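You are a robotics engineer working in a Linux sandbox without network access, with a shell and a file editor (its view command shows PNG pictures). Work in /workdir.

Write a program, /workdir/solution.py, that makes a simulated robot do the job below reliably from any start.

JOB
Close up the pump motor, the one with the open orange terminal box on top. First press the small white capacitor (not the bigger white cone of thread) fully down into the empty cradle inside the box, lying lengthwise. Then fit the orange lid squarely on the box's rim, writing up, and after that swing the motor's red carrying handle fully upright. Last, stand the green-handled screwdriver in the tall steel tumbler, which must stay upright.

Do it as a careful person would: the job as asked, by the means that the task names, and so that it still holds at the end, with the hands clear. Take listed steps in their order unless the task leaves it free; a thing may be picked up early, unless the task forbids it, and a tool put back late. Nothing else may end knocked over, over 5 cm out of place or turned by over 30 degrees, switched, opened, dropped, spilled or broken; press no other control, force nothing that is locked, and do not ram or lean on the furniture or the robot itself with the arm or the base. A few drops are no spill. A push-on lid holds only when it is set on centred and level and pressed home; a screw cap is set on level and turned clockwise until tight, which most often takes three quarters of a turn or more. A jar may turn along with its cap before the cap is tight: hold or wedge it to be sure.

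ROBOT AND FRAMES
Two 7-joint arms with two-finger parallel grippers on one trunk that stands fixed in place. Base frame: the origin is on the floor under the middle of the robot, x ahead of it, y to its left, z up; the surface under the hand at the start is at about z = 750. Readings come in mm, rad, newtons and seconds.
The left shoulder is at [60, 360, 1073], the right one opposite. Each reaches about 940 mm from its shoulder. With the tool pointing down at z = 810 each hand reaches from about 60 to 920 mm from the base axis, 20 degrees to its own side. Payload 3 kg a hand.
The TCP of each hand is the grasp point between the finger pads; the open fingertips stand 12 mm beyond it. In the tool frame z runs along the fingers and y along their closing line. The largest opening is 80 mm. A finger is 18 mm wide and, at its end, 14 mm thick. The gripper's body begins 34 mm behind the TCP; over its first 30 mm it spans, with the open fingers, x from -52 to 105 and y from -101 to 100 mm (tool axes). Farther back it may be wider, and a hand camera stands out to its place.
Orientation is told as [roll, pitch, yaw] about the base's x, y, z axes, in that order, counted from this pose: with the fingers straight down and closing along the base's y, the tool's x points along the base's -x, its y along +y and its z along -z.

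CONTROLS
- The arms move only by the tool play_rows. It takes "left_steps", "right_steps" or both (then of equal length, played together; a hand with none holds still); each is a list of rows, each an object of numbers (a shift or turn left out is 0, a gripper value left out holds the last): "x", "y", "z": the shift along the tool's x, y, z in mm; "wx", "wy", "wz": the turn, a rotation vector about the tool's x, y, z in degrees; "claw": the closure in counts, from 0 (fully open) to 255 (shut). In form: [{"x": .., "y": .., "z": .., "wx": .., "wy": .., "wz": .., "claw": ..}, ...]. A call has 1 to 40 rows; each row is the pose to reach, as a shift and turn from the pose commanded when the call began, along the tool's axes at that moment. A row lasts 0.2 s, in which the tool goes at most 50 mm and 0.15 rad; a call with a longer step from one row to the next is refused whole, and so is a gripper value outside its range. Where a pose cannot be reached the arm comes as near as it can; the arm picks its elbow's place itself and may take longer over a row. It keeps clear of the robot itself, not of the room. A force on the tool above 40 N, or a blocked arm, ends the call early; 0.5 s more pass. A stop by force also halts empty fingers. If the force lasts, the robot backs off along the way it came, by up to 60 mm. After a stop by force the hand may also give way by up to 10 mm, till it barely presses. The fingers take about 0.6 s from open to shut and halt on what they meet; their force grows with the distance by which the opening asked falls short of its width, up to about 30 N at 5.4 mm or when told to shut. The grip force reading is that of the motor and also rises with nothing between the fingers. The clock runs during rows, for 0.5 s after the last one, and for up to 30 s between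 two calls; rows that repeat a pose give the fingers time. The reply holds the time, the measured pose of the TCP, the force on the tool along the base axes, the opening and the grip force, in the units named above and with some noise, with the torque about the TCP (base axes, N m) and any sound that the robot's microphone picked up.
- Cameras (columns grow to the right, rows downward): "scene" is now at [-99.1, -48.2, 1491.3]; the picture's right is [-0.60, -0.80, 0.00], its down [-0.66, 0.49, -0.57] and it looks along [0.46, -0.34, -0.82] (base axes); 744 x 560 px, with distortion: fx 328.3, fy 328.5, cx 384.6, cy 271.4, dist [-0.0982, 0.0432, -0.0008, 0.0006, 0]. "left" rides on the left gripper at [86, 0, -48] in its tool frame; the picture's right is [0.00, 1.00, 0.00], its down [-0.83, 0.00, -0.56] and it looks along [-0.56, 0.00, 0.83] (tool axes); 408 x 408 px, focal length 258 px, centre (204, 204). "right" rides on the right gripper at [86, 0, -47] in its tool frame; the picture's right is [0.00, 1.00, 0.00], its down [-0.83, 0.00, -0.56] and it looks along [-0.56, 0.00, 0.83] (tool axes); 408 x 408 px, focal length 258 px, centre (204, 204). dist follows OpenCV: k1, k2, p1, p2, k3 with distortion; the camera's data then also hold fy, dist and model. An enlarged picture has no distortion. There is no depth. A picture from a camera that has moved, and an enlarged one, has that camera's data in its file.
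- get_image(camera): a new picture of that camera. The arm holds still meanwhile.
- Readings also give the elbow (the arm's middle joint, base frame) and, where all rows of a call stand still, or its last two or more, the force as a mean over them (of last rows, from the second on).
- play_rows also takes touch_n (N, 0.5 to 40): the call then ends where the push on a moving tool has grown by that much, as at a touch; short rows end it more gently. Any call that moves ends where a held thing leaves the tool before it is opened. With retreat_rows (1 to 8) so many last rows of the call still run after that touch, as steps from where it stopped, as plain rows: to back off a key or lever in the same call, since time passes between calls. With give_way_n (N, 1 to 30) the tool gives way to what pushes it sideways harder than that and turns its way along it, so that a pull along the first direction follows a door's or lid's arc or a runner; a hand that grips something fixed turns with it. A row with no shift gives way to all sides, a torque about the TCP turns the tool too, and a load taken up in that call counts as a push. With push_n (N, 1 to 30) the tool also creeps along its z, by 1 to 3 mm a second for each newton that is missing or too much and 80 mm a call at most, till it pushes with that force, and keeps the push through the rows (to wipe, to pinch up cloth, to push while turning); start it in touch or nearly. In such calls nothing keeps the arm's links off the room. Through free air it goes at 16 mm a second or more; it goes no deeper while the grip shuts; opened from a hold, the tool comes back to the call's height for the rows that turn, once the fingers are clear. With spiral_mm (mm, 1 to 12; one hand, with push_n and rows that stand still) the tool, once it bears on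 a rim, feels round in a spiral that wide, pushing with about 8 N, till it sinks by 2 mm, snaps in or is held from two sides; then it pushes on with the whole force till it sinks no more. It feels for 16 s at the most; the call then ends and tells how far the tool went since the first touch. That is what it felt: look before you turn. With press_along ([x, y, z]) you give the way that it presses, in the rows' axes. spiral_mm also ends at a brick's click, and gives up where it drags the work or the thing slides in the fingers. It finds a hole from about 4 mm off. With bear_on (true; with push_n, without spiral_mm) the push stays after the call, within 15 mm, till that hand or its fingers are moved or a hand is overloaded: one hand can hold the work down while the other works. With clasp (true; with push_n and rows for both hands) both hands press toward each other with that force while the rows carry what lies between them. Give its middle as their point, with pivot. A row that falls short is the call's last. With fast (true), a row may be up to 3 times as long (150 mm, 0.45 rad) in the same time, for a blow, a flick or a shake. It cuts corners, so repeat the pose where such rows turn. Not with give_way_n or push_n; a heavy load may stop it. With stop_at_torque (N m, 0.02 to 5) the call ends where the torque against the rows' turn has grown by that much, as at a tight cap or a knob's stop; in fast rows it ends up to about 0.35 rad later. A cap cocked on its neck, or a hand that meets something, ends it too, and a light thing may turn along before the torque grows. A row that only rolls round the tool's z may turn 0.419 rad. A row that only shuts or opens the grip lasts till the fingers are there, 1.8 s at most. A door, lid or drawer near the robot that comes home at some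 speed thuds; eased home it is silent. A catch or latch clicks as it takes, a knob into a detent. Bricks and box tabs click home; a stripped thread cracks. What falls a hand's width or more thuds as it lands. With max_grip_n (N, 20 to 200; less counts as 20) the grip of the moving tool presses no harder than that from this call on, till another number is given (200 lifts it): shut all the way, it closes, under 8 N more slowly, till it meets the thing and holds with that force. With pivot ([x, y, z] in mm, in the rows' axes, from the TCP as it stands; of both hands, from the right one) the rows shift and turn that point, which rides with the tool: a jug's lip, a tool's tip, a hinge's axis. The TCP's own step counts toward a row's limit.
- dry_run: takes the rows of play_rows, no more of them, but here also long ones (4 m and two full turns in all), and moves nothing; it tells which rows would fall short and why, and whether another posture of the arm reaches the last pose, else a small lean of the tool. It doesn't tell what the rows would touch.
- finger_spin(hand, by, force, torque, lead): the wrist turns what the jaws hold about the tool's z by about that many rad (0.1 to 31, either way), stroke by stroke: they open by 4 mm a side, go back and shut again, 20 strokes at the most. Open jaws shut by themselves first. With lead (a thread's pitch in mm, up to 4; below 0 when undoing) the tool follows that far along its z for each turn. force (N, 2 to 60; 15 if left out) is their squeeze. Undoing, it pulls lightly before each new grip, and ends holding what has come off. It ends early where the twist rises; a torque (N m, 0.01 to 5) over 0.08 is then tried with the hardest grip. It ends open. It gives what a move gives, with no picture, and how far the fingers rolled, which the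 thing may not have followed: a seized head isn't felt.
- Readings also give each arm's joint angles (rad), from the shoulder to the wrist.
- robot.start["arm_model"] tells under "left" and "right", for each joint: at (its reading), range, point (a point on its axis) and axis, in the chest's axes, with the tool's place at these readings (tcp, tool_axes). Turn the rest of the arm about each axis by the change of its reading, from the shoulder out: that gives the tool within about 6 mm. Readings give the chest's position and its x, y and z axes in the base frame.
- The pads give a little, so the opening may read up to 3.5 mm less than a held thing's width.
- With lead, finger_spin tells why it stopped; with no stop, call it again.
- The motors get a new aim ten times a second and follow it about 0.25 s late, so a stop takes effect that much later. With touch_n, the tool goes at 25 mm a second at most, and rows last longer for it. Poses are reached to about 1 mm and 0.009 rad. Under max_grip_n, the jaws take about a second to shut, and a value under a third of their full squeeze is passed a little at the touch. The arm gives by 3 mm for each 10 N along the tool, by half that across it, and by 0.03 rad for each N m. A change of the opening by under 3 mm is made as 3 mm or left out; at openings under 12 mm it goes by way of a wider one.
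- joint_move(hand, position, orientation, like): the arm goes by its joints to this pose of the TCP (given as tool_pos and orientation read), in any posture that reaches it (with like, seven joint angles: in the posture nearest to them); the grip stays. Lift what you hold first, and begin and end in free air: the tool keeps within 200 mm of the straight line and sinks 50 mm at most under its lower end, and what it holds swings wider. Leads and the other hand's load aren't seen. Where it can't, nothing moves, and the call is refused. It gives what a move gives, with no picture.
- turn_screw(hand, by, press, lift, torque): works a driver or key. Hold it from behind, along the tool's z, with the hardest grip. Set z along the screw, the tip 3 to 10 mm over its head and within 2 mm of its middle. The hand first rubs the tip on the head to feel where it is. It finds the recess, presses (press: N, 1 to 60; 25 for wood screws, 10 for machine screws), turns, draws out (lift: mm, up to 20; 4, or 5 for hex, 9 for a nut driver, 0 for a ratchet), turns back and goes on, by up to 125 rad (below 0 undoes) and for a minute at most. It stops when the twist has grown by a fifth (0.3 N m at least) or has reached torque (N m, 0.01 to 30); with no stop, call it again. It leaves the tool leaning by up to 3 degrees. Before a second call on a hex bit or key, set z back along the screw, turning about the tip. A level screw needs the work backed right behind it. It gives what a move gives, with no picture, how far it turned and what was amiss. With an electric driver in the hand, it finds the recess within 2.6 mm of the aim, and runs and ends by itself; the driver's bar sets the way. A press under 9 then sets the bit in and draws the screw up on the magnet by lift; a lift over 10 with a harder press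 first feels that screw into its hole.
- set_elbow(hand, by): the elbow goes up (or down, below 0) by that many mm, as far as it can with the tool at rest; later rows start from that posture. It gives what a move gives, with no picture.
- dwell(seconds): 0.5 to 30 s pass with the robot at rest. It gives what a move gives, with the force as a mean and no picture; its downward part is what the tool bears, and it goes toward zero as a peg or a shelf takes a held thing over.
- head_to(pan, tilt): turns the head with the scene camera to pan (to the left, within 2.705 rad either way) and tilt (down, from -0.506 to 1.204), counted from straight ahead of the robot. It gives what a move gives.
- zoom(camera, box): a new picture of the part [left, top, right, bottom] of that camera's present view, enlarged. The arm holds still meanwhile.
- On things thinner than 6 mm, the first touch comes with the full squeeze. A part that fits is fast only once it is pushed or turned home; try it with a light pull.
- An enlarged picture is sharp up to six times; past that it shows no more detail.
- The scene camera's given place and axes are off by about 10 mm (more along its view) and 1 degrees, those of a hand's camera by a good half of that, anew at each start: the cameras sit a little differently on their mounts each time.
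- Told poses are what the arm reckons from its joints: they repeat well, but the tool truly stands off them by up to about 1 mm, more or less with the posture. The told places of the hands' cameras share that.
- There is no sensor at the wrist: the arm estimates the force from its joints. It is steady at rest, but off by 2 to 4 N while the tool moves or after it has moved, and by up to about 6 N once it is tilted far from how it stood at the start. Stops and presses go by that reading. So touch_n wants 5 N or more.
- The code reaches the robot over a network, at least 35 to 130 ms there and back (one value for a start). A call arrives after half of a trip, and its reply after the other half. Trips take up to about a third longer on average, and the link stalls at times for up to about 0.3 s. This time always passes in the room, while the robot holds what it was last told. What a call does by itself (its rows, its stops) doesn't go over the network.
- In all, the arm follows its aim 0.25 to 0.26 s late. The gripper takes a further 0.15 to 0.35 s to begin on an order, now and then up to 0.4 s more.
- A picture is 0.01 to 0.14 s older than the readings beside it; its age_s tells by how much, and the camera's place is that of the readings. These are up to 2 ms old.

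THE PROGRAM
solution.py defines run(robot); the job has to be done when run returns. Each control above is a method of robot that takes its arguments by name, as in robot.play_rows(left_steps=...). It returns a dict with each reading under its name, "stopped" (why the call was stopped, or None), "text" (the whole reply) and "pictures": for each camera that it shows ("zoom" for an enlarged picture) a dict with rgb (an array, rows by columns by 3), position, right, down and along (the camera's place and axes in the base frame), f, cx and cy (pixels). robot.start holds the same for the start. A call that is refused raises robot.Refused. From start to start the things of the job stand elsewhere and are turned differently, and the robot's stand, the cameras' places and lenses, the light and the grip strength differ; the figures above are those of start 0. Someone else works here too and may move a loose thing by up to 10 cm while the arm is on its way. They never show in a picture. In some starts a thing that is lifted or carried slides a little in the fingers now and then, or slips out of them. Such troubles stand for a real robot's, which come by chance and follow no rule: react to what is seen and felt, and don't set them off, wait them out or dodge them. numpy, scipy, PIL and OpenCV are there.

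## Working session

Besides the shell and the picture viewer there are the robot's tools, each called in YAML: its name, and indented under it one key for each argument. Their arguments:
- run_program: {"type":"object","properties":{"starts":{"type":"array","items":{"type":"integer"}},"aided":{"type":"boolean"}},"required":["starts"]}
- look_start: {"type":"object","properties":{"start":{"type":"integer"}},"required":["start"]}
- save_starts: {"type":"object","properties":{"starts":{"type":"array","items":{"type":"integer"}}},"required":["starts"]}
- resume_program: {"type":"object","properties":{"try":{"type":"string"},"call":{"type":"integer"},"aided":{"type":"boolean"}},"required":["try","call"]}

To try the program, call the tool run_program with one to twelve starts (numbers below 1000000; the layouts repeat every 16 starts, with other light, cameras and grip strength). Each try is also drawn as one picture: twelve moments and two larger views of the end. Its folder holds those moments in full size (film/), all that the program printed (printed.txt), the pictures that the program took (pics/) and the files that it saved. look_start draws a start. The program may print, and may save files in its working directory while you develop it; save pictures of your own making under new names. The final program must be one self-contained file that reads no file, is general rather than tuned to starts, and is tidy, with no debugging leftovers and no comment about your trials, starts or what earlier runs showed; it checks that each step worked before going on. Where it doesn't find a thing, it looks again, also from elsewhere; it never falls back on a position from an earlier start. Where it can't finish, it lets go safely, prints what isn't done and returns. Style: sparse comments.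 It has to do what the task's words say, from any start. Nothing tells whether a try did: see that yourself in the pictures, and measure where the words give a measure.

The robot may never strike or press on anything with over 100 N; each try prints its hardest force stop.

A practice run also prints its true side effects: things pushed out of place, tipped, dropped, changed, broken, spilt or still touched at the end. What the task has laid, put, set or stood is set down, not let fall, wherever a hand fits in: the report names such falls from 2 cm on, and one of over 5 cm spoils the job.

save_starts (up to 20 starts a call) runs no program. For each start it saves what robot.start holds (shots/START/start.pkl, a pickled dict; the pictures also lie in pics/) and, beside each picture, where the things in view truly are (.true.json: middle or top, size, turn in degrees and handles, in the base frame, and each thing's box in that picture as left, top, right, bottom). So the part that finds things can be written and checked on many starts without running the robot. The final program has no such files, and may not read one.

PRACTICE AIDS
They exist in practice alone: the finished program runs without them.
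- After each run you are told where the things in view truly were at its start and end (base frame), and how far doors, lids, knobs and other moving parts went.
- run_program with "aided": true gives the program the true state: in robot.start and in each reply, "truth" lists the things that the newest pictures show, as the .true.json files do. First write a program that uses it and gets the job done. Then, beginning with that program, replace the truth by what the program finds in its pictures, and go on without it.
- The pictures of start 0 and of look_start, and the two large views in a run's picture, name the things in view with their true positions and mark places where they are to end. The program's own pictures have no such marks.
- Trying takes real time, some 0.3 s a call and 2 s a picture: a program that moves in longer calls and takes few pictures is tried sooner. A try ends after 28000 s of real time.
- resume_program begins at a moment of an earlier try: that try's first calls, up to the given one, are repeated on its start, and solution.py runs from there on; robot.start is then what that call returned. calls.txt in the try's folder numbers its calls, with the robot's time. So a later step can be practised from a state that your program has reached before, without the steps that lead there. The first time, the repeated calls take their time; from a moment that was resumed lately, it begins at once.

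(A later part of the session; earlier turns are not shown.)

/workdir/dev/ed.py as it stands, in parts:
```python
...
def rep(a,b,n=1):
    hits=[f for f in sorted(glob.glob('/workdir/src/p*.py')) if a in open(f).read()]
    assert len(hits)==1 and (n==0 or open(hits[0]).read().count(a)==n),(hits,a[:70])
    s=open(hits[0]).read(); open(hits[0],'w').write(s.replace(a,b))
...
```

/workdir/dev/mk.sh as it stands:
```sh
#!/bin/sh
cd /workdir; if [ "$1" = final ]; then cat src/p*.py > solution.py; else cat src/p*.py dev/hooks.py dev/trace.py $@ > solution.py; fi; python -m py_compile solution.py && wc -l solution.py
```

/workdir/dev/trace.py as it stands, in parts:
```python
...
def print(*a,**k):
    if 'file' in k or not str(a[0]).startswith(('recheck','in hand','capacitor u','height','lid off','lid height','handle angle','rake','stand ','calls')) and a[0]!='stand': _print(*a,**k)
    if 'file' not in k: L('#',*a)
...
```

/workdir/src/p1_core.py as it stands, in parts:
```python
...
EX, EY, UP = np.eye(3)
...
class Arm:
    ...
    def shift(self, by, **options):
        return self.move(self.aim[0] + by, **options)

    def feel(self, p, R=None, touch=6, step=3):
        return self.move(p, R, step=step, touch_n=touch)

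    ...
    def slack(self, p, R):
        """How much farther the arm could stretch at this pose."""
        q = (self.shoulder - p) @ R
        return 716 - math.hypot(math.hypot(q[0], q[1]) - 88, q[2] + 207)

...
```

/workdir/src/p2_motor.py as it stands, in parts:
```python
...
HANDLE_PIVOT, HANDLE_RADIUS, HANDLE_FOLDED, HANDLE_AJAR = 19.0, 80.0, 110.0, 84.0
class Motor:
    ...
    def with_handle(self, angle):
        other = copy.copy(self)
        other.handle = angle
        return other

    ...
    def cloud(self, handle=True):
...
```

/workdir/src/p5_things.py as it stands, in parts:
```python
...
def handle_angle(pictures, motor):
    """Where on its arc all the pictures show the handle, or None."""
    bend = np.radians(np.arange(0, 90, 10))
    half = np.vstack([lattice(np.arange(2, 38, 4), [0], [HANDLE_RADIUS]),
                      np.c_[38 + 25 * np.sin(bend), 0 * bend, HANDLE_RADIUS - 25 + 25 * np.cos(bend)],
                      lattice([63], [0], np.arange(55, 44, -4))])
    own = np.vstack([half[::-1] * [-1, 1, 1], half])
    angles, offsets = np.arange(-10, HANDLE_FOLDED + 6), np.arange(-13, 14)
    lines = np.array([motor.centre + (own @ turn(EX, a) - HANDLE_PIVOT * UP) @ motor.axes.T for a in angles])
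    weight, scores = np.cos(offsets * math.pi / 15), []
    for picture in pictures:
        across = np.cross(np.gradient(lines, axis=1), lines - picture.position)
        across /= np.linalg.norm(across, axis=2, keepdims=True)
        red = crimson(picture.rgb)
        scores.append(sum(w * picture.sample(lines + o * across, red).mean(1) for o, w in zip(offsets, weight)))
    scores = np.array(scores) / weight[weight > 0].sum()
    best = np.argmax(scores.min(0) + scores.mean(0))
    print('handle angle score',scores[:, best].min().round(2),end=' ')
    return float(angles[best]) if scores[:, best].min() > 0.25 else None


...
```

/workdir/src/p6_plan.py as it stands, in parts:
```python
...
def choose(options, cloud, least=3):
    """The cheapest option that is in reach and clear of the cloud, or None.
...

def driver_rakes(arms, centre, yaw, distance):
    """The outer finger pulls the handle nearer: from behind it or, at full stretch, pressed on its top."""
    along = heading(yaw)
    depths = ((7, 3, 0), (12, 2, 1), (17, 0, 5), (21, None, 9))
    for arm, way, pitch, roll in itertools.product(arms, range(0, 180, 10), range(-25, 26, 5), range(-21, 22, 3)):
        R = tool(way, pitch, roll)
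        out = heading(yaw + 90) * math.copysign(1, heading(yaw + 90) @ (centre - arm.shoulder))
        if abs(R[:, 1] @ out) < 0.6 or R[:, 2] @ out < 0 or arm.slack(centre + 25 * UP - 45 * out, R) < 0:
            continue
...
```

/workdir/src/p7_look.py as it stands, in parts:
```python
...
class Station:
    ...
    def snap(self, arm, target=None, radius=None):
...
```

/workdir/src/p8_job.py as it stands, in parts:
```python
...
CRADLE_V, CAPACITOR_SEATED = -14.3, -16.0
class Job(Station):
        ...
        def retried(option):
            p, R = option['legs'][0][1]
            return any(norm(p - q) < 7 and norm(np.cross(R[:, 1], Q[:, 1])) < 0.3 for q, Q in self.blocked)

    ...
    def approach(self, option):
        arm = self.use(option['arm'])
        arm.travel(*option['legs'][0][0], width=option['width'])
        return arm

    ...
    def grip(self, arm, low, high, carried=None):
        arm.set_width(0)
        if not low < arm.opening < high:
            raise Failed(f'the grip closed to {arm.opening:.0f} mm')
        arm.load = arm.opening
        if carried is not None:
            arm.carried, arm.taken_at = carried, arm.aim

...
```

```bash
cd /workdir; cat src/p8_job.py
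```

```text
# ---------------------------------------------------------------- the job

CRADLE_V, CAPACITOR_SEATED = -14.3, -16.0


class Job(Station):
    def __init__(self, robot):
        super().__init__(robot)
        self.last_seen, self.blocked = {}, []
        self.overhead, self.driver_hold = None, None

    def locate(self, kind):
        thing, clutter, self.overhead = self.find(kind, self.last_seen.get(kind.name))
        self.last_seen[kind.name] = thing.centre
        return thing, np.vstack([clutter, self.motor.cloud()])

    def choose(self, options, cloud, least=3):
        """Poses where the hand has met something unseen come last."""
        def retried(option):
            p, R = option['legs'][0][1]
            return any(norm(p - q) < 7 and norm(np.cross(R[:, 1], Q[:, 1])) < 0.3 for q, Q in self.blocked)

        return choose((dict(option, cost=option['cost'] + 30 * retried(option)) for option in options), cloud, least)

    def approach(self, option):
        arm = self.use(option['arm'])
        arm.travel(*option['legs'][0][0], width=option['width'])
        return arm

    def recheck(self, arm, kind, thing):
        """The small correction from a last look before the hand goes down."""
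        picture = self.snap(arm)
        seen, share = fit_lying(picture, kind.paint(picture.rgb), kind.body, thing)
        print(f'recheck {share:.2f} {(seen.centre - thing.centre).round(1)} {seen.yaw - thing.yaw:.1f}')
        if share < kind.share or norm(seen.centre - thing.centre) > 6 or abs(seen.yaw - thing.yaw) > 5:
            raise Failed(f'the {kind.name} is no longer where it was')
        return seen.centre - thing.centre

    def descend(self, arm, p, short=1.5):
        if arm.feel(p, step=5) and norm(arm.pose[0] - p) > short:
            self.blocked.append((p, arm.aim[1]))
            raise Failed('something is in the way of the hand')

    def grip(self, arm, low, high, carried=None):
        arm.set_width(0)
        if not low < arm.opening < high:
            raise Failed(f'the grip closed to {arm.opening:.0f} mm')
        arm.load = arm.opening
        if carried is not None:
            arm.carried, arm.taken_at = carried, arm.aim

    def touch(self, arm, p):
        """Set the fingertips lightly on a top that they should meet with the TCP at p; gives how much higher it is."""
        arm.move(p + 24 * UP, step=15)
        if not arm.feel(p - 5 * UP):
            raise Failed('the fingers met nothing')
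        self.press(arm, 8, 3)
        return arm.pose[0][2] - p[2]

    def press(self, arm, force, rows=7):
        arm.play([arm.aim] * rows, push_n=force)

    def capacitor_slide(self, arm, origin, axes):
        """How far it has slid between the pads, in the base frame."""
        picture, (p, R) = self.snap(arm), arm.pose

        def place(by):
            return p + R @ slid(origin, by), R @ turn(EY, by[2]) @ axes

        by, share = fit_outline(picture, paleness(picture.rgb), CAPACITOR_BODY, place, np.zeros(3),
                                (10, 6, 3.5, 2), (0.1, 10, 0.1, 1))
        print(f'in hand {by.round(1)} share {share:.2f}')
        return R @ (slid(origin, by) - origin) * (share > 0.3)

    def drag(self, arm, by, degrees=0.0, force=8):
        p, R = arm.aim
        arm.play([(p, R), (p + by, turn(UP, degrees) @ R)], step=2, angle=0.05, push_n=force)

    def attempt(self, step, tries):
        for _ in range(tries):
            try:
                step()
                return True
            except (Failed, self.robot.Refused) as trouble:
                print(f'{step.__name__}: {trouble}')
            try:
                self.withdraw()
            except (Failed, self.robot.Refused) as trouble:
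                print(f'withdrawing: {trouble}')
        return False

    def withdraw(self):
        """Put back what the hand holds, let go and get clear."""
        arm = self.active
        if arm is None:
            return
        if arm.taken_at:
            p, R = arm.taken_at
            with contextlib.suppress(Dropped):
                arm.travel(p + 110 * UP + 20 * heading(bearing(arm.shoulder - p)), R)
                if not arm.feel(p + 50 * UP, touch=10, step=5):
                    arm.feel(p - 2 * UP, touch=10, step=5)
        if arm.opening < 74:
            arm.set_width(arm.opening + (10 if arm.opening < 60 else 5))
        p, R = arm.aim
        if p[2] < CRUISE - 20:
            arm.feel(p - 45 * R[:, 2], touch=15, step=5)
        if not arm.plan([[arm.aim]]):
            self.park(arm)

    def finish(self):
        for arm in self.arms:
            if arm.load:
                self.use(arm)
                self.withdraw()
        self.use(None)

    # ------------------------------------------------------------ capacitor

    def fit_capacitor(self):
        arm = self.active
        capacitor = self.capacitor_in_box(arm) if CAPACITOR.name in self.last_seen else None
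        if capacitor is None:
            arm, side, pitch = self.take_capacitor()
            self.lay_capacitor(arm, side, pitch)
        self.seat_capacitor(arm)

    def capacitor_in_box(self, arm):
        centre = self.motor.at(0, CRADLE_V, CAPACITOR_SEATED)
        arm = self.go_over(centre, 215, arm)
        return see_capacitor(self.snap(arm, centre, 80), centre, 45, centre[2])

    def take_capacitor(self):
        thing, cloud = self.locate(CAPACITOR)
        middle = thing.centre + CAPACITOR_BLADES / 2 * heading(thing.yaw)
        option = self.choose(capacitor_grips(self.arms, self.motor, middle, thing.yaw), cloud)
        if option is None:
            raise Failed('no room to grip the capacitor')
        arm = self.approach(option)
        p, R = option['legs'][0][1]
        p = p + self.recheck(arm, CAPACITOR, thing)
        arm.move(p + 35 * UP)
        self.descend(arm, p)
        self.grip(arm, 56, 68, lattice([-16, 16], [0], [21]))
        arm.shift(40 * UP, step=8)
        return arm, option['side'], option['pitch']

    def lay_capacitor(self, arm, side, pitch):
        motor = self.motor
        arm.travel(motor.at(0, 0, CRUISE - RIM + 40), tool(motor.yaw + side, pitch))
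        self.sight_box(arm)
        R, p = tool(motor.yaw + side, pitch), motor.at(-0.5, CRADLE_V, 0.5)
        arm.travel(p + 40 * UP, R)
        off = self.capacitor_slide(arm, R.T @ (-5 * UP - CAPACITOR_BLADES / 2 * motor.u), R.T @ motor.axes) @ motor.v
        if abs(off) > 4:
            p = p - np.clip(off, -8, 2.5) * motor.v
        arm.move(p + 22 * UP)
        self.descend(arm, p, short=3)
        arm.set_width(arm.opening + 4)
        arm.feel(p + 30 * UP, touch=12, step=5)

    def seat_capacitor(self, arm):
        motor = self.motor
        cradle, pressed = motor.at(0, CRADLE_V, CAPACITOR_SEATED), False
        for n in range(5):
            thing = self.capacitor_in_box(arm)
            if thing is None:
                raise Failed('the capacitor is not in the box')
            u, v, _ = (thing.centre - cradle) @ motor.axes
            askew = wrap(thing.yaw - motor.yaw, 180)
            print(f'capacitor u {u:.1f} v {v:.1f} askew {askew:.1f}')
            if pressed and abs(v) < 3 and abs(askew) < 6:
                return
            top = thing.centre + (CAPACITOR_RADIUS + 12) * UP
            self.level_hand(arm, top, [motor.yaw + 90, motor.yaw - 90], 22)
            if self.touch(arm, top) > 1.5 or abs(v) > 3 or abs(askew) > 3:
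                # Blades that lie on the contacts come free when it is eased away from them.
                self.drag(arm, -(u + 4.5 + n) * motor.u - v * motor.v, -askew)
            self.press(arm, 28)
            print(f'height {arm.pose[0][2] - top[2]:.1f}')
            pressed = arm.pose[0][2] - top[2] < 1.5
            arm.shift(45 * UP, step=15)
        raise Failed('the capacitor is not down in its cradle')

    def level_hand(self, arm, p, yaws, width):
        """Bring the hand over p with its fingers straight down."""
        for yaw in sorted(yaws, key=lambda yaw: abs(wrap(yaw - arm.yaw))):
            if arm.plan([[(p + 50 * UP, tool(yaw)), (p, tool(yaw))]]):
                arm.travel(p + 50 * UP, tool(yaw), width=width)
                return
        raise Failed('out of reach')

    # ------------------------------------------------------------ lid

    def fit_lid(self):
        arm = self.active
        if not self.motor.lid_on:
            arm, option = self.take_lid()
            self.lay_lid(arm, option['legs'][1][1][1])
        self.seat_lid(arm)

    def take_lid(self):
        for _ in range(4):
            thing, cloud = self.locate(LID)
            option = self.choose(lid_grips(self.arms, self.motor, *thing), cloud, 8)
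            if option:
                break
            self.twist_lid(thing, cloud)
        else:
            raise Failed('no room to grip the lid')
        arm = self.approach(option)
        p, R = option['legs'][0][1]
        p, outward = p + self.recheck(arm, LID, thing), -3 * heading(option['yaw'])
        arm.move(p + outward + 30 * UP)
        self.descend(arm, p + outward)
        arm.move(p, step=3)
        self.grip(arm, 50, 59, lattice([-104, 8], [-43, 43], [21]))
        self.snap(arm)
        arm.shift(40 * UP, step=5)
        return arm, option

    def twist_lid(self, thing, cloud):
        option = choose(lid_twists(self.arms, self.motor, *thing, cloud), cloud)
        if option is None:
            raise Failed('no room to grip the lid')
        arm = self.approach(option)
        _, (p, R), *rest = option['legs'][0]
        self.recheck(arm, LID, thing)
        arm.move(p + 15 * UP)
        if not arm.feel(p - 4 * UP) or arm.pose[0][2] > p[2] + 5:
            raise Failed('the fingers missed the lid')
        sink = (arm.aim[0][2] - p[2]) * UP
        arm.play([arm.aim] * 2 + [(q + sink, Q) for q, Q in rest], step=3, angle=0.07, push_n=10)
        arm.shift(40 * UP, step=15)

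    def lay_lid(self, arm, R):
        motor = self.motor
        arm.travel(motor.at(0, 0, CRUISE - RIM + 40), R)
        self.sight_box(arm)
        R = turn(UP, wrap(motor.yaw - swing_twist(R)[1], 180)) @ R
        p = motor.at(0, 0, 20.5 - LID_LIP) - 51 * heading(swing_twist(R)[1])
        arm.travel(p + 30 * UP, R)
        self.snap(arm)
        if arm.feel(p - 1.5 * UP, touch=5) and arm.pose[0][2] > p[2] + 16:
            raise Failed('something is in the way of the lid')
        arm.set_width(66)
        motor.lid_on = True
        arm.move(arm.aim[0] + 40 * UP - 4 * heading(swing_twist(R)[1]), step=10)

    def seat_lid(self, arm):
        motor = self.motor
        foot, pressed = motor.at(0, 0, -LID_LIP), False
        for _ in range(5):
            lid = self.sight_holes(arm, foot[2] + LID_FLANGE)
            if lid is None:
                raise Failed('the lid is not to be seen on the box')
            off, askew = (lid.centre - foot) * [1, 1, 0], wrap(lid.yaw - motor.yaw, 180)
            print(f'lid off {(off @ motor.axes).round(1)} askew {askew:.1f}')
            if pressed and np.abs(off @ motor.axes).max() < 2.2 and abs(askew) < 2:
                return
            top = foot + off + (LID_TOP + 12) * UP
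            self.level_hand(arm, top, motor.yaw + np.array([90, -90, 0, 180]), 40)
            before = self.touch(arm, top)
            # Rubbed to and fro, it drops in; if its lip has not caught, it stays off centre.
            p, R = arm.aim
            rubs = [(0, 0, 0), (3.5, 0, 2), (-3.5, 0, -2), (0, 0, 0), (0, 3.5, 0), (0, -3.5, 0), (0, 0, 0), (5, 0, 0)]
            arm.play([(p - off + u * motor.u + v * motor.v, turn(UP, twist - askew) @ R) for u, v, twist in rubs],
                     step=2, angle=0.03, push_n=8)
            pressed = arm.pose[0][2] - top[2] < 1.5
            print(f'lid height {before:.1f} {arm.pose[0][2] - top[2]:.1f}')
            if pressed:
                arm.shift(2 * UP)
                self.press(arm, 22)
            arm.shift(40 * UP, step=15)
        raise Failed('the lid does not sit squarely')

    # ------------------------------------------------------------ handle

    def sight_handle(self):
        motor, arm = self.motor, self.free_arm()
        for distance, slant in ((270, 12), (300, 30)):
            pictures = []
            for v in (120, -30):
                along_bar = motor.yaw + (0 if abs(wrap(arm.yaw - motor.yaw)) < 90 else 180)
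                self.go_over(motor.at(0, v), distance, arm, along_bar, slant)
                pictures.append(self.snap(arm, motor.at(0, 25), 120))
            angle = handle_angle(pictures, motor)
            print('handle angle', angle)
            if angle is not None:
                motor.handle = max(angle, 0) if angle < HANDLE_FOLDED - 11 else HANDLE_FOLDED
                return
        raise Failed('the handle is not to be seen')

    def raise_handle(self):
        for _ in range(3):
            self.sight_handle()
            if self.motor.handle < 3.5:
                return
            self.swing_handle()
        raise Failed('the handle does not stay upright')

    def handle_grip(self, arms, motor):
        return self.choose(handle_grips(arms, motor), motor.cloud(handle=False), 6)

    def swing_handle(self, goal=0):
        motor = self.motor
        option = self.handle_grip([arm for arm in self.arms if not arm.load], motor)
        if option is None:
            raise Failed('no room to grip the handle')
        arm = self.approach(dict(option, width=27))
        p, R = handle_pose(motor, motor.handle, option)
        arm.move(p - 22 * R[:, 2])
        self.descend(arm, p, short=4)
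        self.grip(arm, 9, 24)
        sweep, ease = np.linspace(motor.handle, max(goal - 2, 7), 2 + int((motor.handle - goal) / 4.4)), np.arange(min(motor.handle, 7), -4, -1)
        if not arm.play([handle_pose(motor, a, option) for a in sweep], step=6, touch_n=18) and goal == 0:
            arm.play([handle_pose(motor, a, option) for a in ease], touch_n=9)
        arm.set_width(30)
        motor.handle = goal
        arm.shift(-50 * arm.aim[1][:, 2], step=12)

    # ------------------------------------------------------------ screwdriver

    def locate_driver(self):
        thing, cloud = self.locate(DRIVER)
        return thing, cloud, list(driver_grips(self.arms, *thing, wires_by(self.overhead, thing)))

    def ready_driver(self):
        """Where the upright handle would bar the long reach to it, one hand takes it and the other does the handle."""
        motor = self.motor
        for _ in range(5):
            thing, cloud, grips = self.locate_driver()
            if self.choose(grips, np.vstack([cloud, motor.with_handle(0).cloud()])):
                return
            option = self.choose(grips, cloud)
            if option is None:
                self.rake_driver(thing, cloud, grips)
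            elif self.handle_grip([self.other(option['arm'])], motor):
                self.take_driver(thing, option)
                return
            elif motor.handle > HANDLE_AJAR:
                self.swing_handle(HANDLE_AJAR)
            else:
                return

    def driver_grip(self):
        for _ in range(4):
            thing, cloud, grips = self.locate_driver()
            option = self.choose(grips, cloud)
            if option:
                return thing, option
            self.rake_driver(thing, cloud, grips)
        raise Failed('the screwdriver is out of reach')

    def rake_driver(self, thing, cloud, grips):
        slack = max(min(grip['arm'].slack(*pose) for pose in grip['legs'][0]) for grip in grips)
        if slack > 20:
            raise Failed('no room to grip the screwdriver')
        option = self.choose(driver_rakes(self.arms, *thing, np.clip(12 - slack, 12, 32)), cloud, 0)
        if option is None:
            raise Failed('the screwdriver is out of reach')
        arm = self.approach(option)
        p = option['legs'][0][1][0] + self.recheck(arm, DRIVER, thing)
        arm.move(p + 18 * UP)
        self.descend(arm, p - 4 * option['on_top'] * UP, short=9 if option['on_top'] else 5)
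        print('rake', slack, p, arm.pose[0], option['on_top'])
        if option['on_top']:
            self.press(arm, 6, 3)
        p = arm.aim[0]
        for part in np.arange(1, 7) / 6:
            arm.move(p + part * option['pull'], step=3, width=option['width'] - part * option['closing'])
        arm.set_width(arm.opening + 6)
        arm.shift(30 * UP, step=5)

    def take_driver(self, thing, option):
        arm = self.approach(option)
        shift = self.recheck(arm, DRIVER, thing)
        _, (p, R), *away = option['legs'][0]
        arm.move(p + shift + 30 * UP)
        self.descend(arm, p + shift, short=3)
        origin, axes = R.T @ (thing.centre + shift - arm.aim[0]) * [1, 0, 1], R.T @ turn(UP, thing.yaw)
        self.driver_hold = origin, axes
        self.grip(arm, 16, 27, np.array([origin + DRIVER_TIP * axes[:, 0]]))
        if arm.play([(q + shift, Q) for q, Q in away], step=5, touch_n=12):
            raise Failed('the screwdriver is caught')
        arm.taken_at = p + shift + away[1][0] - away[0][0], R
        return arm

    def stand_driver(self):
        arm = next((arm for arm in self.arms if arm.load), None)
        if arm is None and self.driver_stands():
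            return
        tumbler, cloud = self.locate(TUMBLER)
        arm = arm or self.take_driver(*self.driver_grip())
        for _ in range(3):
            tumbler = self.sight_tumbler(arm, tumbler)
            if self.lower_driver(arm, tumbler, np.vstack([cloud, tumbler_cloud(tumbler.centre)])):
                break
        else:
            raise Failed("the tip does not meet the tumbler's floor")
        if not self.driver_stands():
            raise Failed('the screwdriver is not standing in the tumbler')

    def driver_stands(self):
        if TUMBLER.name not in self.last_seen:
            return False
        centre, arm = self.last_seen[TUMBLER.name], self.free_arm()
        pictures = [self.snap(self.go_over(centre, 280, arm, slant=slant), centre, 130) for slant in (0, 22)]
        tumbler = see_tumbler(pictures[0], centre, 120, 0.65)
        return tumbler is not None and stands_in(pictures, tumbler)

    def sight_tumbler(self, arm, tumbler):
        """A last look, past the driver in the hand."""
        for beside in (80, -80, 0):
            self.go_over(tumbler.centre, 300, arm, beside=beside)
            seen = see_tumbler(self.snap(arm, tumbler.centre, 160), tumbler.centre, 150)
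            if seen:
                self.last_seen[TUMBLER.name] = seen.centre
                return seen
        raise Failed('the tumbler is not to be seen')

    def hover_driver(self, arm, tumbler, cloud):
        """Bring the tip over the tumbler, allowing for how the driver now lies in the hand. Gives the way down."""
        watcher = self.other(arm)
        for _ in range(4):
            origin, axes = self.driver_hold
            tip = arm.carried[0]
            stand = choose(standing_poses(arm, tip, axes[:, 0], tumbler.centre, watcher.berth), cloud)
            if stand is None:
                raise Failed('no room at the tumbler')
            self.use(arm).travel(*stand['legs'][0][0])
            by = see_held_driver(self.watch(watcher, arm.pose[0] - 30 * UP, 130), arm.pose, origin, axes)
            if by is not None:
                self.driver_hold = origin, axes = slid(origin, by), turn(EY, by[2]) @ axes
                arm.carried = np.array([origin + DRIVER_TIP * axes[:, 0]])
            if norm(arm.carried[0] - tip) < 14:
                return [(p + R @ (tip - arm.carried[0]), R) for p, R in stand['legs'][0]]
        raise Failed('the screwdriver keeps sliding in the fingers')

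    def lower_driver(self, arm, tumbler, cloud):
        over, entered, leaning, (floor, R), _ = self.hover_driver(arm, tumbler, cloud)
        touched = arm.play([over, entered, leaning, (floor - 12 * UP, R)], step=5, touch_n=6)
        print('stand', touched, arm.pose[0] - floor)
        if not touched or norm(arm.pose[0] - floor) > 12:
            arm.play([entered] * int(arm.aim[0][2] < entered[0][2]) + [over], step=10)
            return False
        for width in (26, 34, 44, 60):
            arm.set_width(width)
        arm.shift(-55 * arm.aim[1][:, 2], step=12)
        return True


def run(robot):
    job = Job(robot)
    steps = [('finding the motor', job.survey, 2), ('the capacitor', job.fit_capacitor, 6), ('the lid', job.fit_lid, 6),
             (None, job.ready_driver, 4), ('the handle', job.raise_handle, 4), ('the screwdriver', job.stand_driver, 6)]
    for n, (name, step, tries) in enumerate(steps):
        if not job.attempt(step, tries) and name:
            print('Not done:', ', '.join(name for name, _, _ in steps[n:] if name))
            break
    job.attempt(job.finish, 2)
```

```bash
cd /workdir; cat dev/ed.py dev/hooks.py dev/trace.py dev/sum.py dev/tr.sh dev/v.py dev/lib.py; ls runs | tail -20
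```

```text
import glob
def rep(a,b,n=1):
    hits=[f for f in sorted(glob.glob('/workdir/src/p*.py')) if a in open(f).read()]
    assert len(hits)==1 and (n==0 or open(hits[0]).read().count(a)==n),(hits,a[:70])
    s=open(hits[0]).read(); open(hits[0],'w').write(s.replace(a,b))
def func(name,new):
    """replace a def (top level or method) by name"""
    import re
    hits=[]
    for f in sorted(glob.glob('/workdir/src/p*.py')):
        s=open(f).read()
        for m in re.finditer(r'^( *)def '+name+r'\(',s,re.M):
            if len(m.group(1))<=4: hits.append((f,s,m))
    assert len(hits)==1,(name,len(hits))
    f,s,m=hits[0]; ind=len(m.group(1)); lines=s[m.start():].split('\n'); k=1
    while k<len(lines) and (not lines[k].strip() or len(lines[k])-len(lines[k].lstrip())>ind): k+=1
    while not lines[k-1].strip(): k-=1
    open(f,'w').write(s[:m.start()]+'\n'.join(([new.strip('\n')] if new else [])+lines[k+(0 if new else 1):]))

import pickle,time
def T(r,name):
    for t in r.get('truth') or []:
        if t['name']==name: return t

def dump(name,data,R=None,truth=None,**kw):
    pickle.dump(dict(data=data,R=R,truth=truth,**kw),open(name+'.pkl','wb')); cv2.imwrite(name+'.png',np.asarray(data['rgb'])[:,:,::-1])

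# ---- development tracing
_NAMES={'new capacitor':'cap','terminal box lid':'lid','green screwdriver':'sd','steel tumbler':'tum','terminal box rim':'box'}
_log=open('trace.txt','w'); _G={}; _jl=open('joints.txt','w'); _n=[0]; _J=[None]
def L(*a):
    print(*a,file=_log); _log.flush()
def _f(v): return np.round(np.asarray(v,float),1).tolist()
class Proxy:
    def __init__(s,r): s._r=r; s.start=r.start; s.Refused=r.Refused; s.n=0
    def __getattr__(s,name):
        f=getattr(s._r,name)
        def g(**k):
            r=f(**k); s.n+=1; s.last=r; job=_J[0]; ch=[]
            for t in r.get('truth') or []:
                if t['name'] in('carrying handle','motor fan'): key,v=t['name'].split()[1],[t['now']]
                elif t['name'] in _NAMES: key,v=_NAMES[t['name']],list(t.get('centre') or t['top'])+[t.get('yaw',0),t.get('tilt',0)]
                else: continue
                if key in _G and np.abs(np.array(v)-_G[key]).max()>1.5:
                    a=job and job.active
                    if a and a.load and len(v)>1 and name=='play_rows':
                        p=np.array(r[a.side+'_tool_pos']); R=Rotation.from_euler('xyz',r[a.side+'_orientation']).as_matrix()@DOWN
                        ch.append(f'{key} {v} inhand {_f((np.array(v[:3])-p)@R)}')
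                    else: ch.append(f'{key} {v}')
                _G[key]=np.array(v,float)
            snd=[w for w in ('click','thud','crack','clatter','snap') if w in r.get('text','').lower()]
            if name=='play_rows':
                side='left' if 'left_steps' in k else 'right'
                _print(s.n,side,*r[side+'_joint angles'],*r[side+'_tool_pos'],*r[side+'_orientation'],file=_jl)
                L(s.n,'%.0fs'%r['time'],side[0],len(k[side+'_steps']),{a:b for a,b in k.items() if 'steps' not in a} or '',_f(r[side+'_tool_pos']),'F',_f(r[side+'_force']),'o',r[side+'_opening'],(r['stopped'] or '')[:60],*snd,*ch)
            elif ch or snd: L(s.n,name,*snd,*ch)
            return r
        return g
_P=Picture.__init__
def _pinit(self,data,tool_axes=None,mount=None):
    _P(self,data,tool_axes,mount); j=_J[0]; import sys as _s
    fr=_s._getframe(1); who=fr.f_code.co_name
    if who=='snap': who=fr.f_back.f_code.co_name
    nm=f'p{j.robot.n:03d}_{who}'; a=j.active; m=j.motor
    pickle.dump(dict(data=data,R=tool_axes,mount=mount,truth=j.robot.last.get('truth'),pose=a and a.pose[0],motor=m and (m.centre,m.yaw)),open(nm+'.pkl','wb'))
Picture.__init__=_pinit
def _wrap(cls,name,show=None):
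    f=getattr(cls,name)
    def g(self,*a,**k):
        L('>',name,*[x.name for x in a if isinstance(x,Kind)]); t0=time.process_time(); r=f(self,*a,**k)
        if show: L('<',name,show(self,r),'cpu %.1f'%(time.process_time()-t0))
        return r
    g.__name__=name; setattr(cls,name,g)
_wrap(Job,'find',lambda s,r:(_f(r[0].centre),round(float(r[0].yaw),1),len(r[1])))
_wrap(Job,'survey',lambda s,r:(_f(s.motor.centre),round(s.motor.yaw,1),[_f(a.mount) for a in s.arms]))
_wrap(Job,'sight_tumbler',lambda s,r:_f(r.centre))
_wrap(Job,'sight_box',lambda s,r:(_f(s.motor.centre),round(s.motor.yaw,1)))
for _k in [k for k in dir(Job) if k.split('_')[0] in('take','lay','seat','twist','raise','rake','stand','withdraw','ready','swing','lower')]: _wrap(Job,_k)
_choose=choose
def choose(options,cloud,least=3):
    t0=time.process_time(); o=_choose(options,cloud,least)
    if o is None: L('choose None','cpu %.1f'%(time.process_time()-t0))
    else:
        p,R=o['legs'][0][1]; L('choose',o['arm'].side,'cost %.1f gap %.0f links %.0f slack %.0f yaw %.0f'%(o['cost'],hand_gap(o,cloud,-99),link_gap(o,cKDTree(cloud)),o['arm'].slack(p,R),swing_twist(R)[1]),np.round(R[:,2],2),_f(p),'cpu %.1f'%(time.process_time()-t0))
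    return o
_I=Job.__init__
def _jinit(self,robot): _J[0]=self; _I(self,robot)
Job.__init__=_jinit
_run=run
_print=print
def print(*a,**k):
    if 'file' in k or not str(a[0]).startswith(('recheck','in hand','capacitor u','height','lid off','lid height','handle angle','rake','stand ','calls')) and a[0]!='stand': _print(*a,**k)
    if 'file' not in k: L('#',*a)
def run(robot):
    p=Proxy(robot); _run(p); print('calls',p.n,'time %.0f'%p.last['time']); _jl.close()
"""one line per run: key measures from the trace"""
import sys,glob,re
for d in sorted(glob.glob(f'/workdir/runs/{sys.argv[1]}*')):
    try: L=open(d+'/trace.txt').read().split('\n')
    except Exception: continue
    out=[]
    for l in L:
        if l.startswith('# '):
            t=l[2:]
            for a,b in (('capacitor u','u'),('askew','a'),('lid height','LH'),('lid off','LO'),('handle angle','HA'),('stand overlap','SO'),('height','h'),('share','s')): t=t.replace(a,b)
            if t.startswith('recheck'): t='r'+t.split()[1]
            if t.startswith('rake'): t='RAKE'
            if t.startswith('stand '): t='st '+' '.join('%.0f'%float(x) for x in re.findall(r'-?\d+\.\d*',t))+t.split()[1][0]
            if t.startswith('in hand'): t='ih'+re.sub(r'\s+',' ',t[t.rfind('['):])
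            out.append(re.sub(r'\s+',' ',t))
        elif 'passed' in l: out.append('FORCE@'+l.split()[0])
    print(d.split('/')[-1],' | '.join(out))
#!/bin/sh
# tr.sh run from to
awk -v a="$2" -v b="${3:-zzzz}" 'index($0,a){f=1} f&&index($0,b){exit} f' /workdir/runs/$1*/trace.txt | grep -v -E "^[0-9]+ [0-9]+s [lr] [0-9]+  .* o [0-9.]+ $" | sed -E 's/stopped in row ([0-9]+) \((left|right) hand\): (the force on the tool cha[a-z]* ?)?/STOP\1 /; s/\.0([],])/\1/g; s/, /,/g' | cut -c1-190
exec(open('/workdir/dev/lib.py').read())
ims=[]
for a in sys.argv[3:]:
    D,ns=a.split(':')
    for n in ns.split(','):
        p=pic(D,int(n)); s=int(sys.argv[2]); im=cv2.resize(p.rgb,(s,s*p.rgb.shape[0]//p.rgb.shape[1]),interpolation=cv2.INTER_AREA); cv2.putText(im,n,(3,14),0,0.5,(255,255,0)); ims.append(im)
show(ims,int(sys.argv[1]))
import sys,glob,os
for f in sorted(glob.glob('/workdir/src/p*.py')): exec(compile(open(f).read(),f,'exec'))
exec(open('/workdir/dev/hooks.py').read())
def ld(f,mount=None):
    d=pickle.load(open(f if f.endswith('.pkl') else f+'.pkl','rb')); p=Picture(d['data'],d['R'],mount); p.meta=d; return p
def show(ims,cols,name='/workdir/pics/v.png'):
    H=max(i.shape[0] for i in ims); W=max(i.shape[1] for i in ims)
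    M=np.zeros((H*((len(ims)+cols-1)//cols),W*cols,3),np.uint8)
    for k,i in enumerate(ims):
        i=np.clip(i,0,255).astype(np.uint8)
        if i.ndim==2: i=np.dstack([i]*3)
        M[k//cols*H:k//cols*H+i.shape[0],k%cols*W:k%cols*W+i.shape[1]]=i
    cv2.imwrite(name,M[:,:,::-1])
np.set_printoptions(suppress=True,precision=2,linewidth=200)
def lp(f):
    d=pickle.load(open(f,'rb')); p=Picture(d['data'],d['R'],d['mount']); p.meta=d; return p
def pics(D,who=''): return [lp(f) for f in sorted(glob.glob(f'/workdir/runs/{D}/p[0-9]*{who}*.pkl'))]
def pic(D,n): return lp(glob.glob(f'/workdir/runs/{D}*/p{n:03d}_*.pkl')[0])
def cloud_view(p,cloud,c,half=220):
    pl=Plan([c[0],c[1],TABLE],half,1.0); im=p.sample(pl.points).copy(); top={}
    for q in cloud[np.argsort(cloud[:,2])]:
        j,i=np.round(q[:2]-pl.centre[:2]).astype(int)+pl.count; h=min(1,(q[2]-TABLE)/150); cv2.circle(im,(int(j),int(i)),1,(255*h,255*(1-h),255*(1-h)*0.3+200*h*(q[2]>TABLE+120)),-1)
    return im[::-1]
def outline(p,pts,im=None,col=(0,255,0),s=1):
    im=cv2.resize(p.rgb,None,fx=s,fy=s) if im is None else im
    px=(p.project(pts)+0.5)*s-0.5; cv2.polylines(im,[np.round(cv2.convexHull(px.astype(np.float32))).astype(int)],True,col); return im
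def true_axes(t): return turn(UP,t['yaw'])@turn(EY,t.get('tilt',0))
class Fake:
    def __init__(s,n): s.start=pickle.load(open(f'/workdir/shots/{n}/start.pkl','rb'))
def parked(n=0):
    r=Fake(n); st=dict(r.start); arms=[Arm(r,h,st) for h in('left','right')]
    for a in arms:
        pl=a.plan([[(np.array([330,640*np.sign(a.shoulder[1]),1137.]),tool(0))]]); st[a.side+'_joint angles']=pl[1][-1]; a.aim=pl[0][-1]
    return arms
def refind(D,kind,k=0):
    """the k-th find of that kind in a run: thing, cloud, motor"""
    import re
    L=open(glob.glob(f'/workdir/runs/{D}*/trace.txt')[0]).read().split('\n'); idx=[i for i,l in enumerate(L) if l=='> find '+kind.name][k]
    j=next(i for i in range(idx,len(L)) if L[i].startswith('< find')); n=int(next(L[i] for i in range(j,0,-1) if L[i][:1].isdigit() and ' [' in L[i] and ' F ' in L[i]).split()[0])
    v=[float(x) for x in re.findall(r'-?\d+\.\d+',L[j])]; thing=Thing(np.array(v[:3]),v[3]); ps=[pic(D,n+d) for d in(-3,-1,1)]; mo=Motor(*ps[0].meta['motor'])
    return thing,clutter_round(ps,kind,thing,mo),mo,ps
def why(options,cloud,least,top=8):
    out=[]; c=collections.Counter()
    for o in options:
        a=o['arm']; sl=min(a.slack(*p) for l in o['legs'] for p in l)
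        if sl<0: c['slack']+=1; continue
        _,f,*rest=o['legs'][0]; g=min(clearance(*p,o['width'],cloud) for p in [f]+densify(f,rest,35,0.2)); out.append((o['cost']+crowding(g)+100*(g<least),g,sl,o))
    out.sort(key=lambda x:x[0]); print(dict(c),len(out),sum(x[1]>=least for x in out))
    for cst,g,sl,o in out[:top]:
        a=o['arm']; pl=a.plan(o['legs']); s='noIK'; p,R=o['legs'][0][1]
        if pl: b,rr=a.chain.links(pl[1][-1]); s=(round((b[:,2]-rr).min()),min(round(np.linalg.norm(cloud-x,axis=1).min()-y) for x,y in zip(b,rr)))
        print(f'{a.side[0]} c{cst:.1f} gap{g:.0f} slack{sl:.0f} yaw{swing_twist(R)[1]:.0f}',R[:,2].round(2),p.round(),s,{k:v for k,v in o.items() if k in('side','pitch','tilt','u','on_top')})
023_start27
023_start39
023_start48
023_start49
023_start50
023_start56
023_start59
023_start62
024_start27
024_start51
024_start52
024_start53
024_start54
024_start75
025_start107
025_start66
025_start72
025_start75
025_start88
025_start91
```

```bash
cd /workdir/dev; cat > e.py <<'EOF'
from ed import *
rep("    print('handle angle score',scores[:, best].min().round(2),end=' ')\n","")
rep("arm = self.approach(dict(option, width=27))","arm = self.approach(dict(option, width=min(27 + (HANDLE_FOLDED - motor.handle) / 4, 40)))")
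rep("""        sweep, ease = np.linspace(motor.handle, max(goal - 2, 7), 2 + int((motor.handle - goal) / 4.4)), np.arange(min(motor.handle, 7), -4, -1)
""","""        sweep = np.linspace(motor.handle, max(goal - 2, 7), 2 + int((motor.handle - goal) / 4.4))
        ease = np.arange(min(motor.handle, 7), -4, -1)
""")
rep("""            if self.choose(grips, np.vstack([cloud, motor.with_handle(0).cloud()])):
                return
            option = self.choose(grips, cloud)
""","""            if self.choose_driver_grip(grips, np.vstack([cloud, motor.with_handle(0).cloud()])):
                return
            option = self.choose_driver_grip(grips, cloud)
""")
rep("""            option = self.choose(grips, cloud)
            if option:
                return thing, option
""","""            option = self.choose_driver_grip(grips, cloud)
            if option:
                return thing, option
""")
rep("""    def ready_driver(self):""","""    def choose_driver_grip(self, grips, cloud):
        \"\"\"None where raking it nearer promises more.\"\"\"
        option = self.choose(grips, cloud)
        return None if option and option['cost'] > RETRY_COST and best_slack(grips) < 20 else option

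    def ready_driver(self):""")
rep("option['cost'] + 30 * retried(option)","option['cost'] + RETRY_COST * retried(option)")
rep("CRADLE_V, CAPACITOR_SEATED = -14.3, -16.0\n","CRADLE_V, CAPACITOR_SEATED = -14.3, -16.0\nRETRY_COST = 60\n")
rep("slack = max(min(grip['arm'].slack(*pose) for pose in grip['legs'][0]) for grip in grips)","slack = best_slack(grips)")
rep("np.clip(12 - slack, 12, 32)","np.clip(18 - slack, 12, 32)")
rep("""def driver_rakes(""","""def best_slack(grips):
    return max(min(grip['arm'].slack(*pose) for pose in grip['legs'][0]) for grip in grips)


def driver_rakes(""")
rep("""        self.snap(arm)
        arm.shift(40 * UP, step=5)""","""        arm.shift(40 * UP, step=5)""")
rep("""        self.snap(arm)
        if arm.feel(p - 1.5 * UP""","""        if arm.feel(p - 1.5 * UP""")
EOF
python e.py && ./mk.sh; grep -h "^choose" ../runs/02[345]*/trace.txt | awk '{print $4}' | sort -n | tail -20 | tr '\n' ' '
```

```text
1843 solution.py
9.0 10.2 11.5 11.6 11.7 11.8 11.9 12.0 12.3 12.5 13.3 37.4 37.5 37.5 37.5 37.5 37.5 37.5 38.1 40.0 
```

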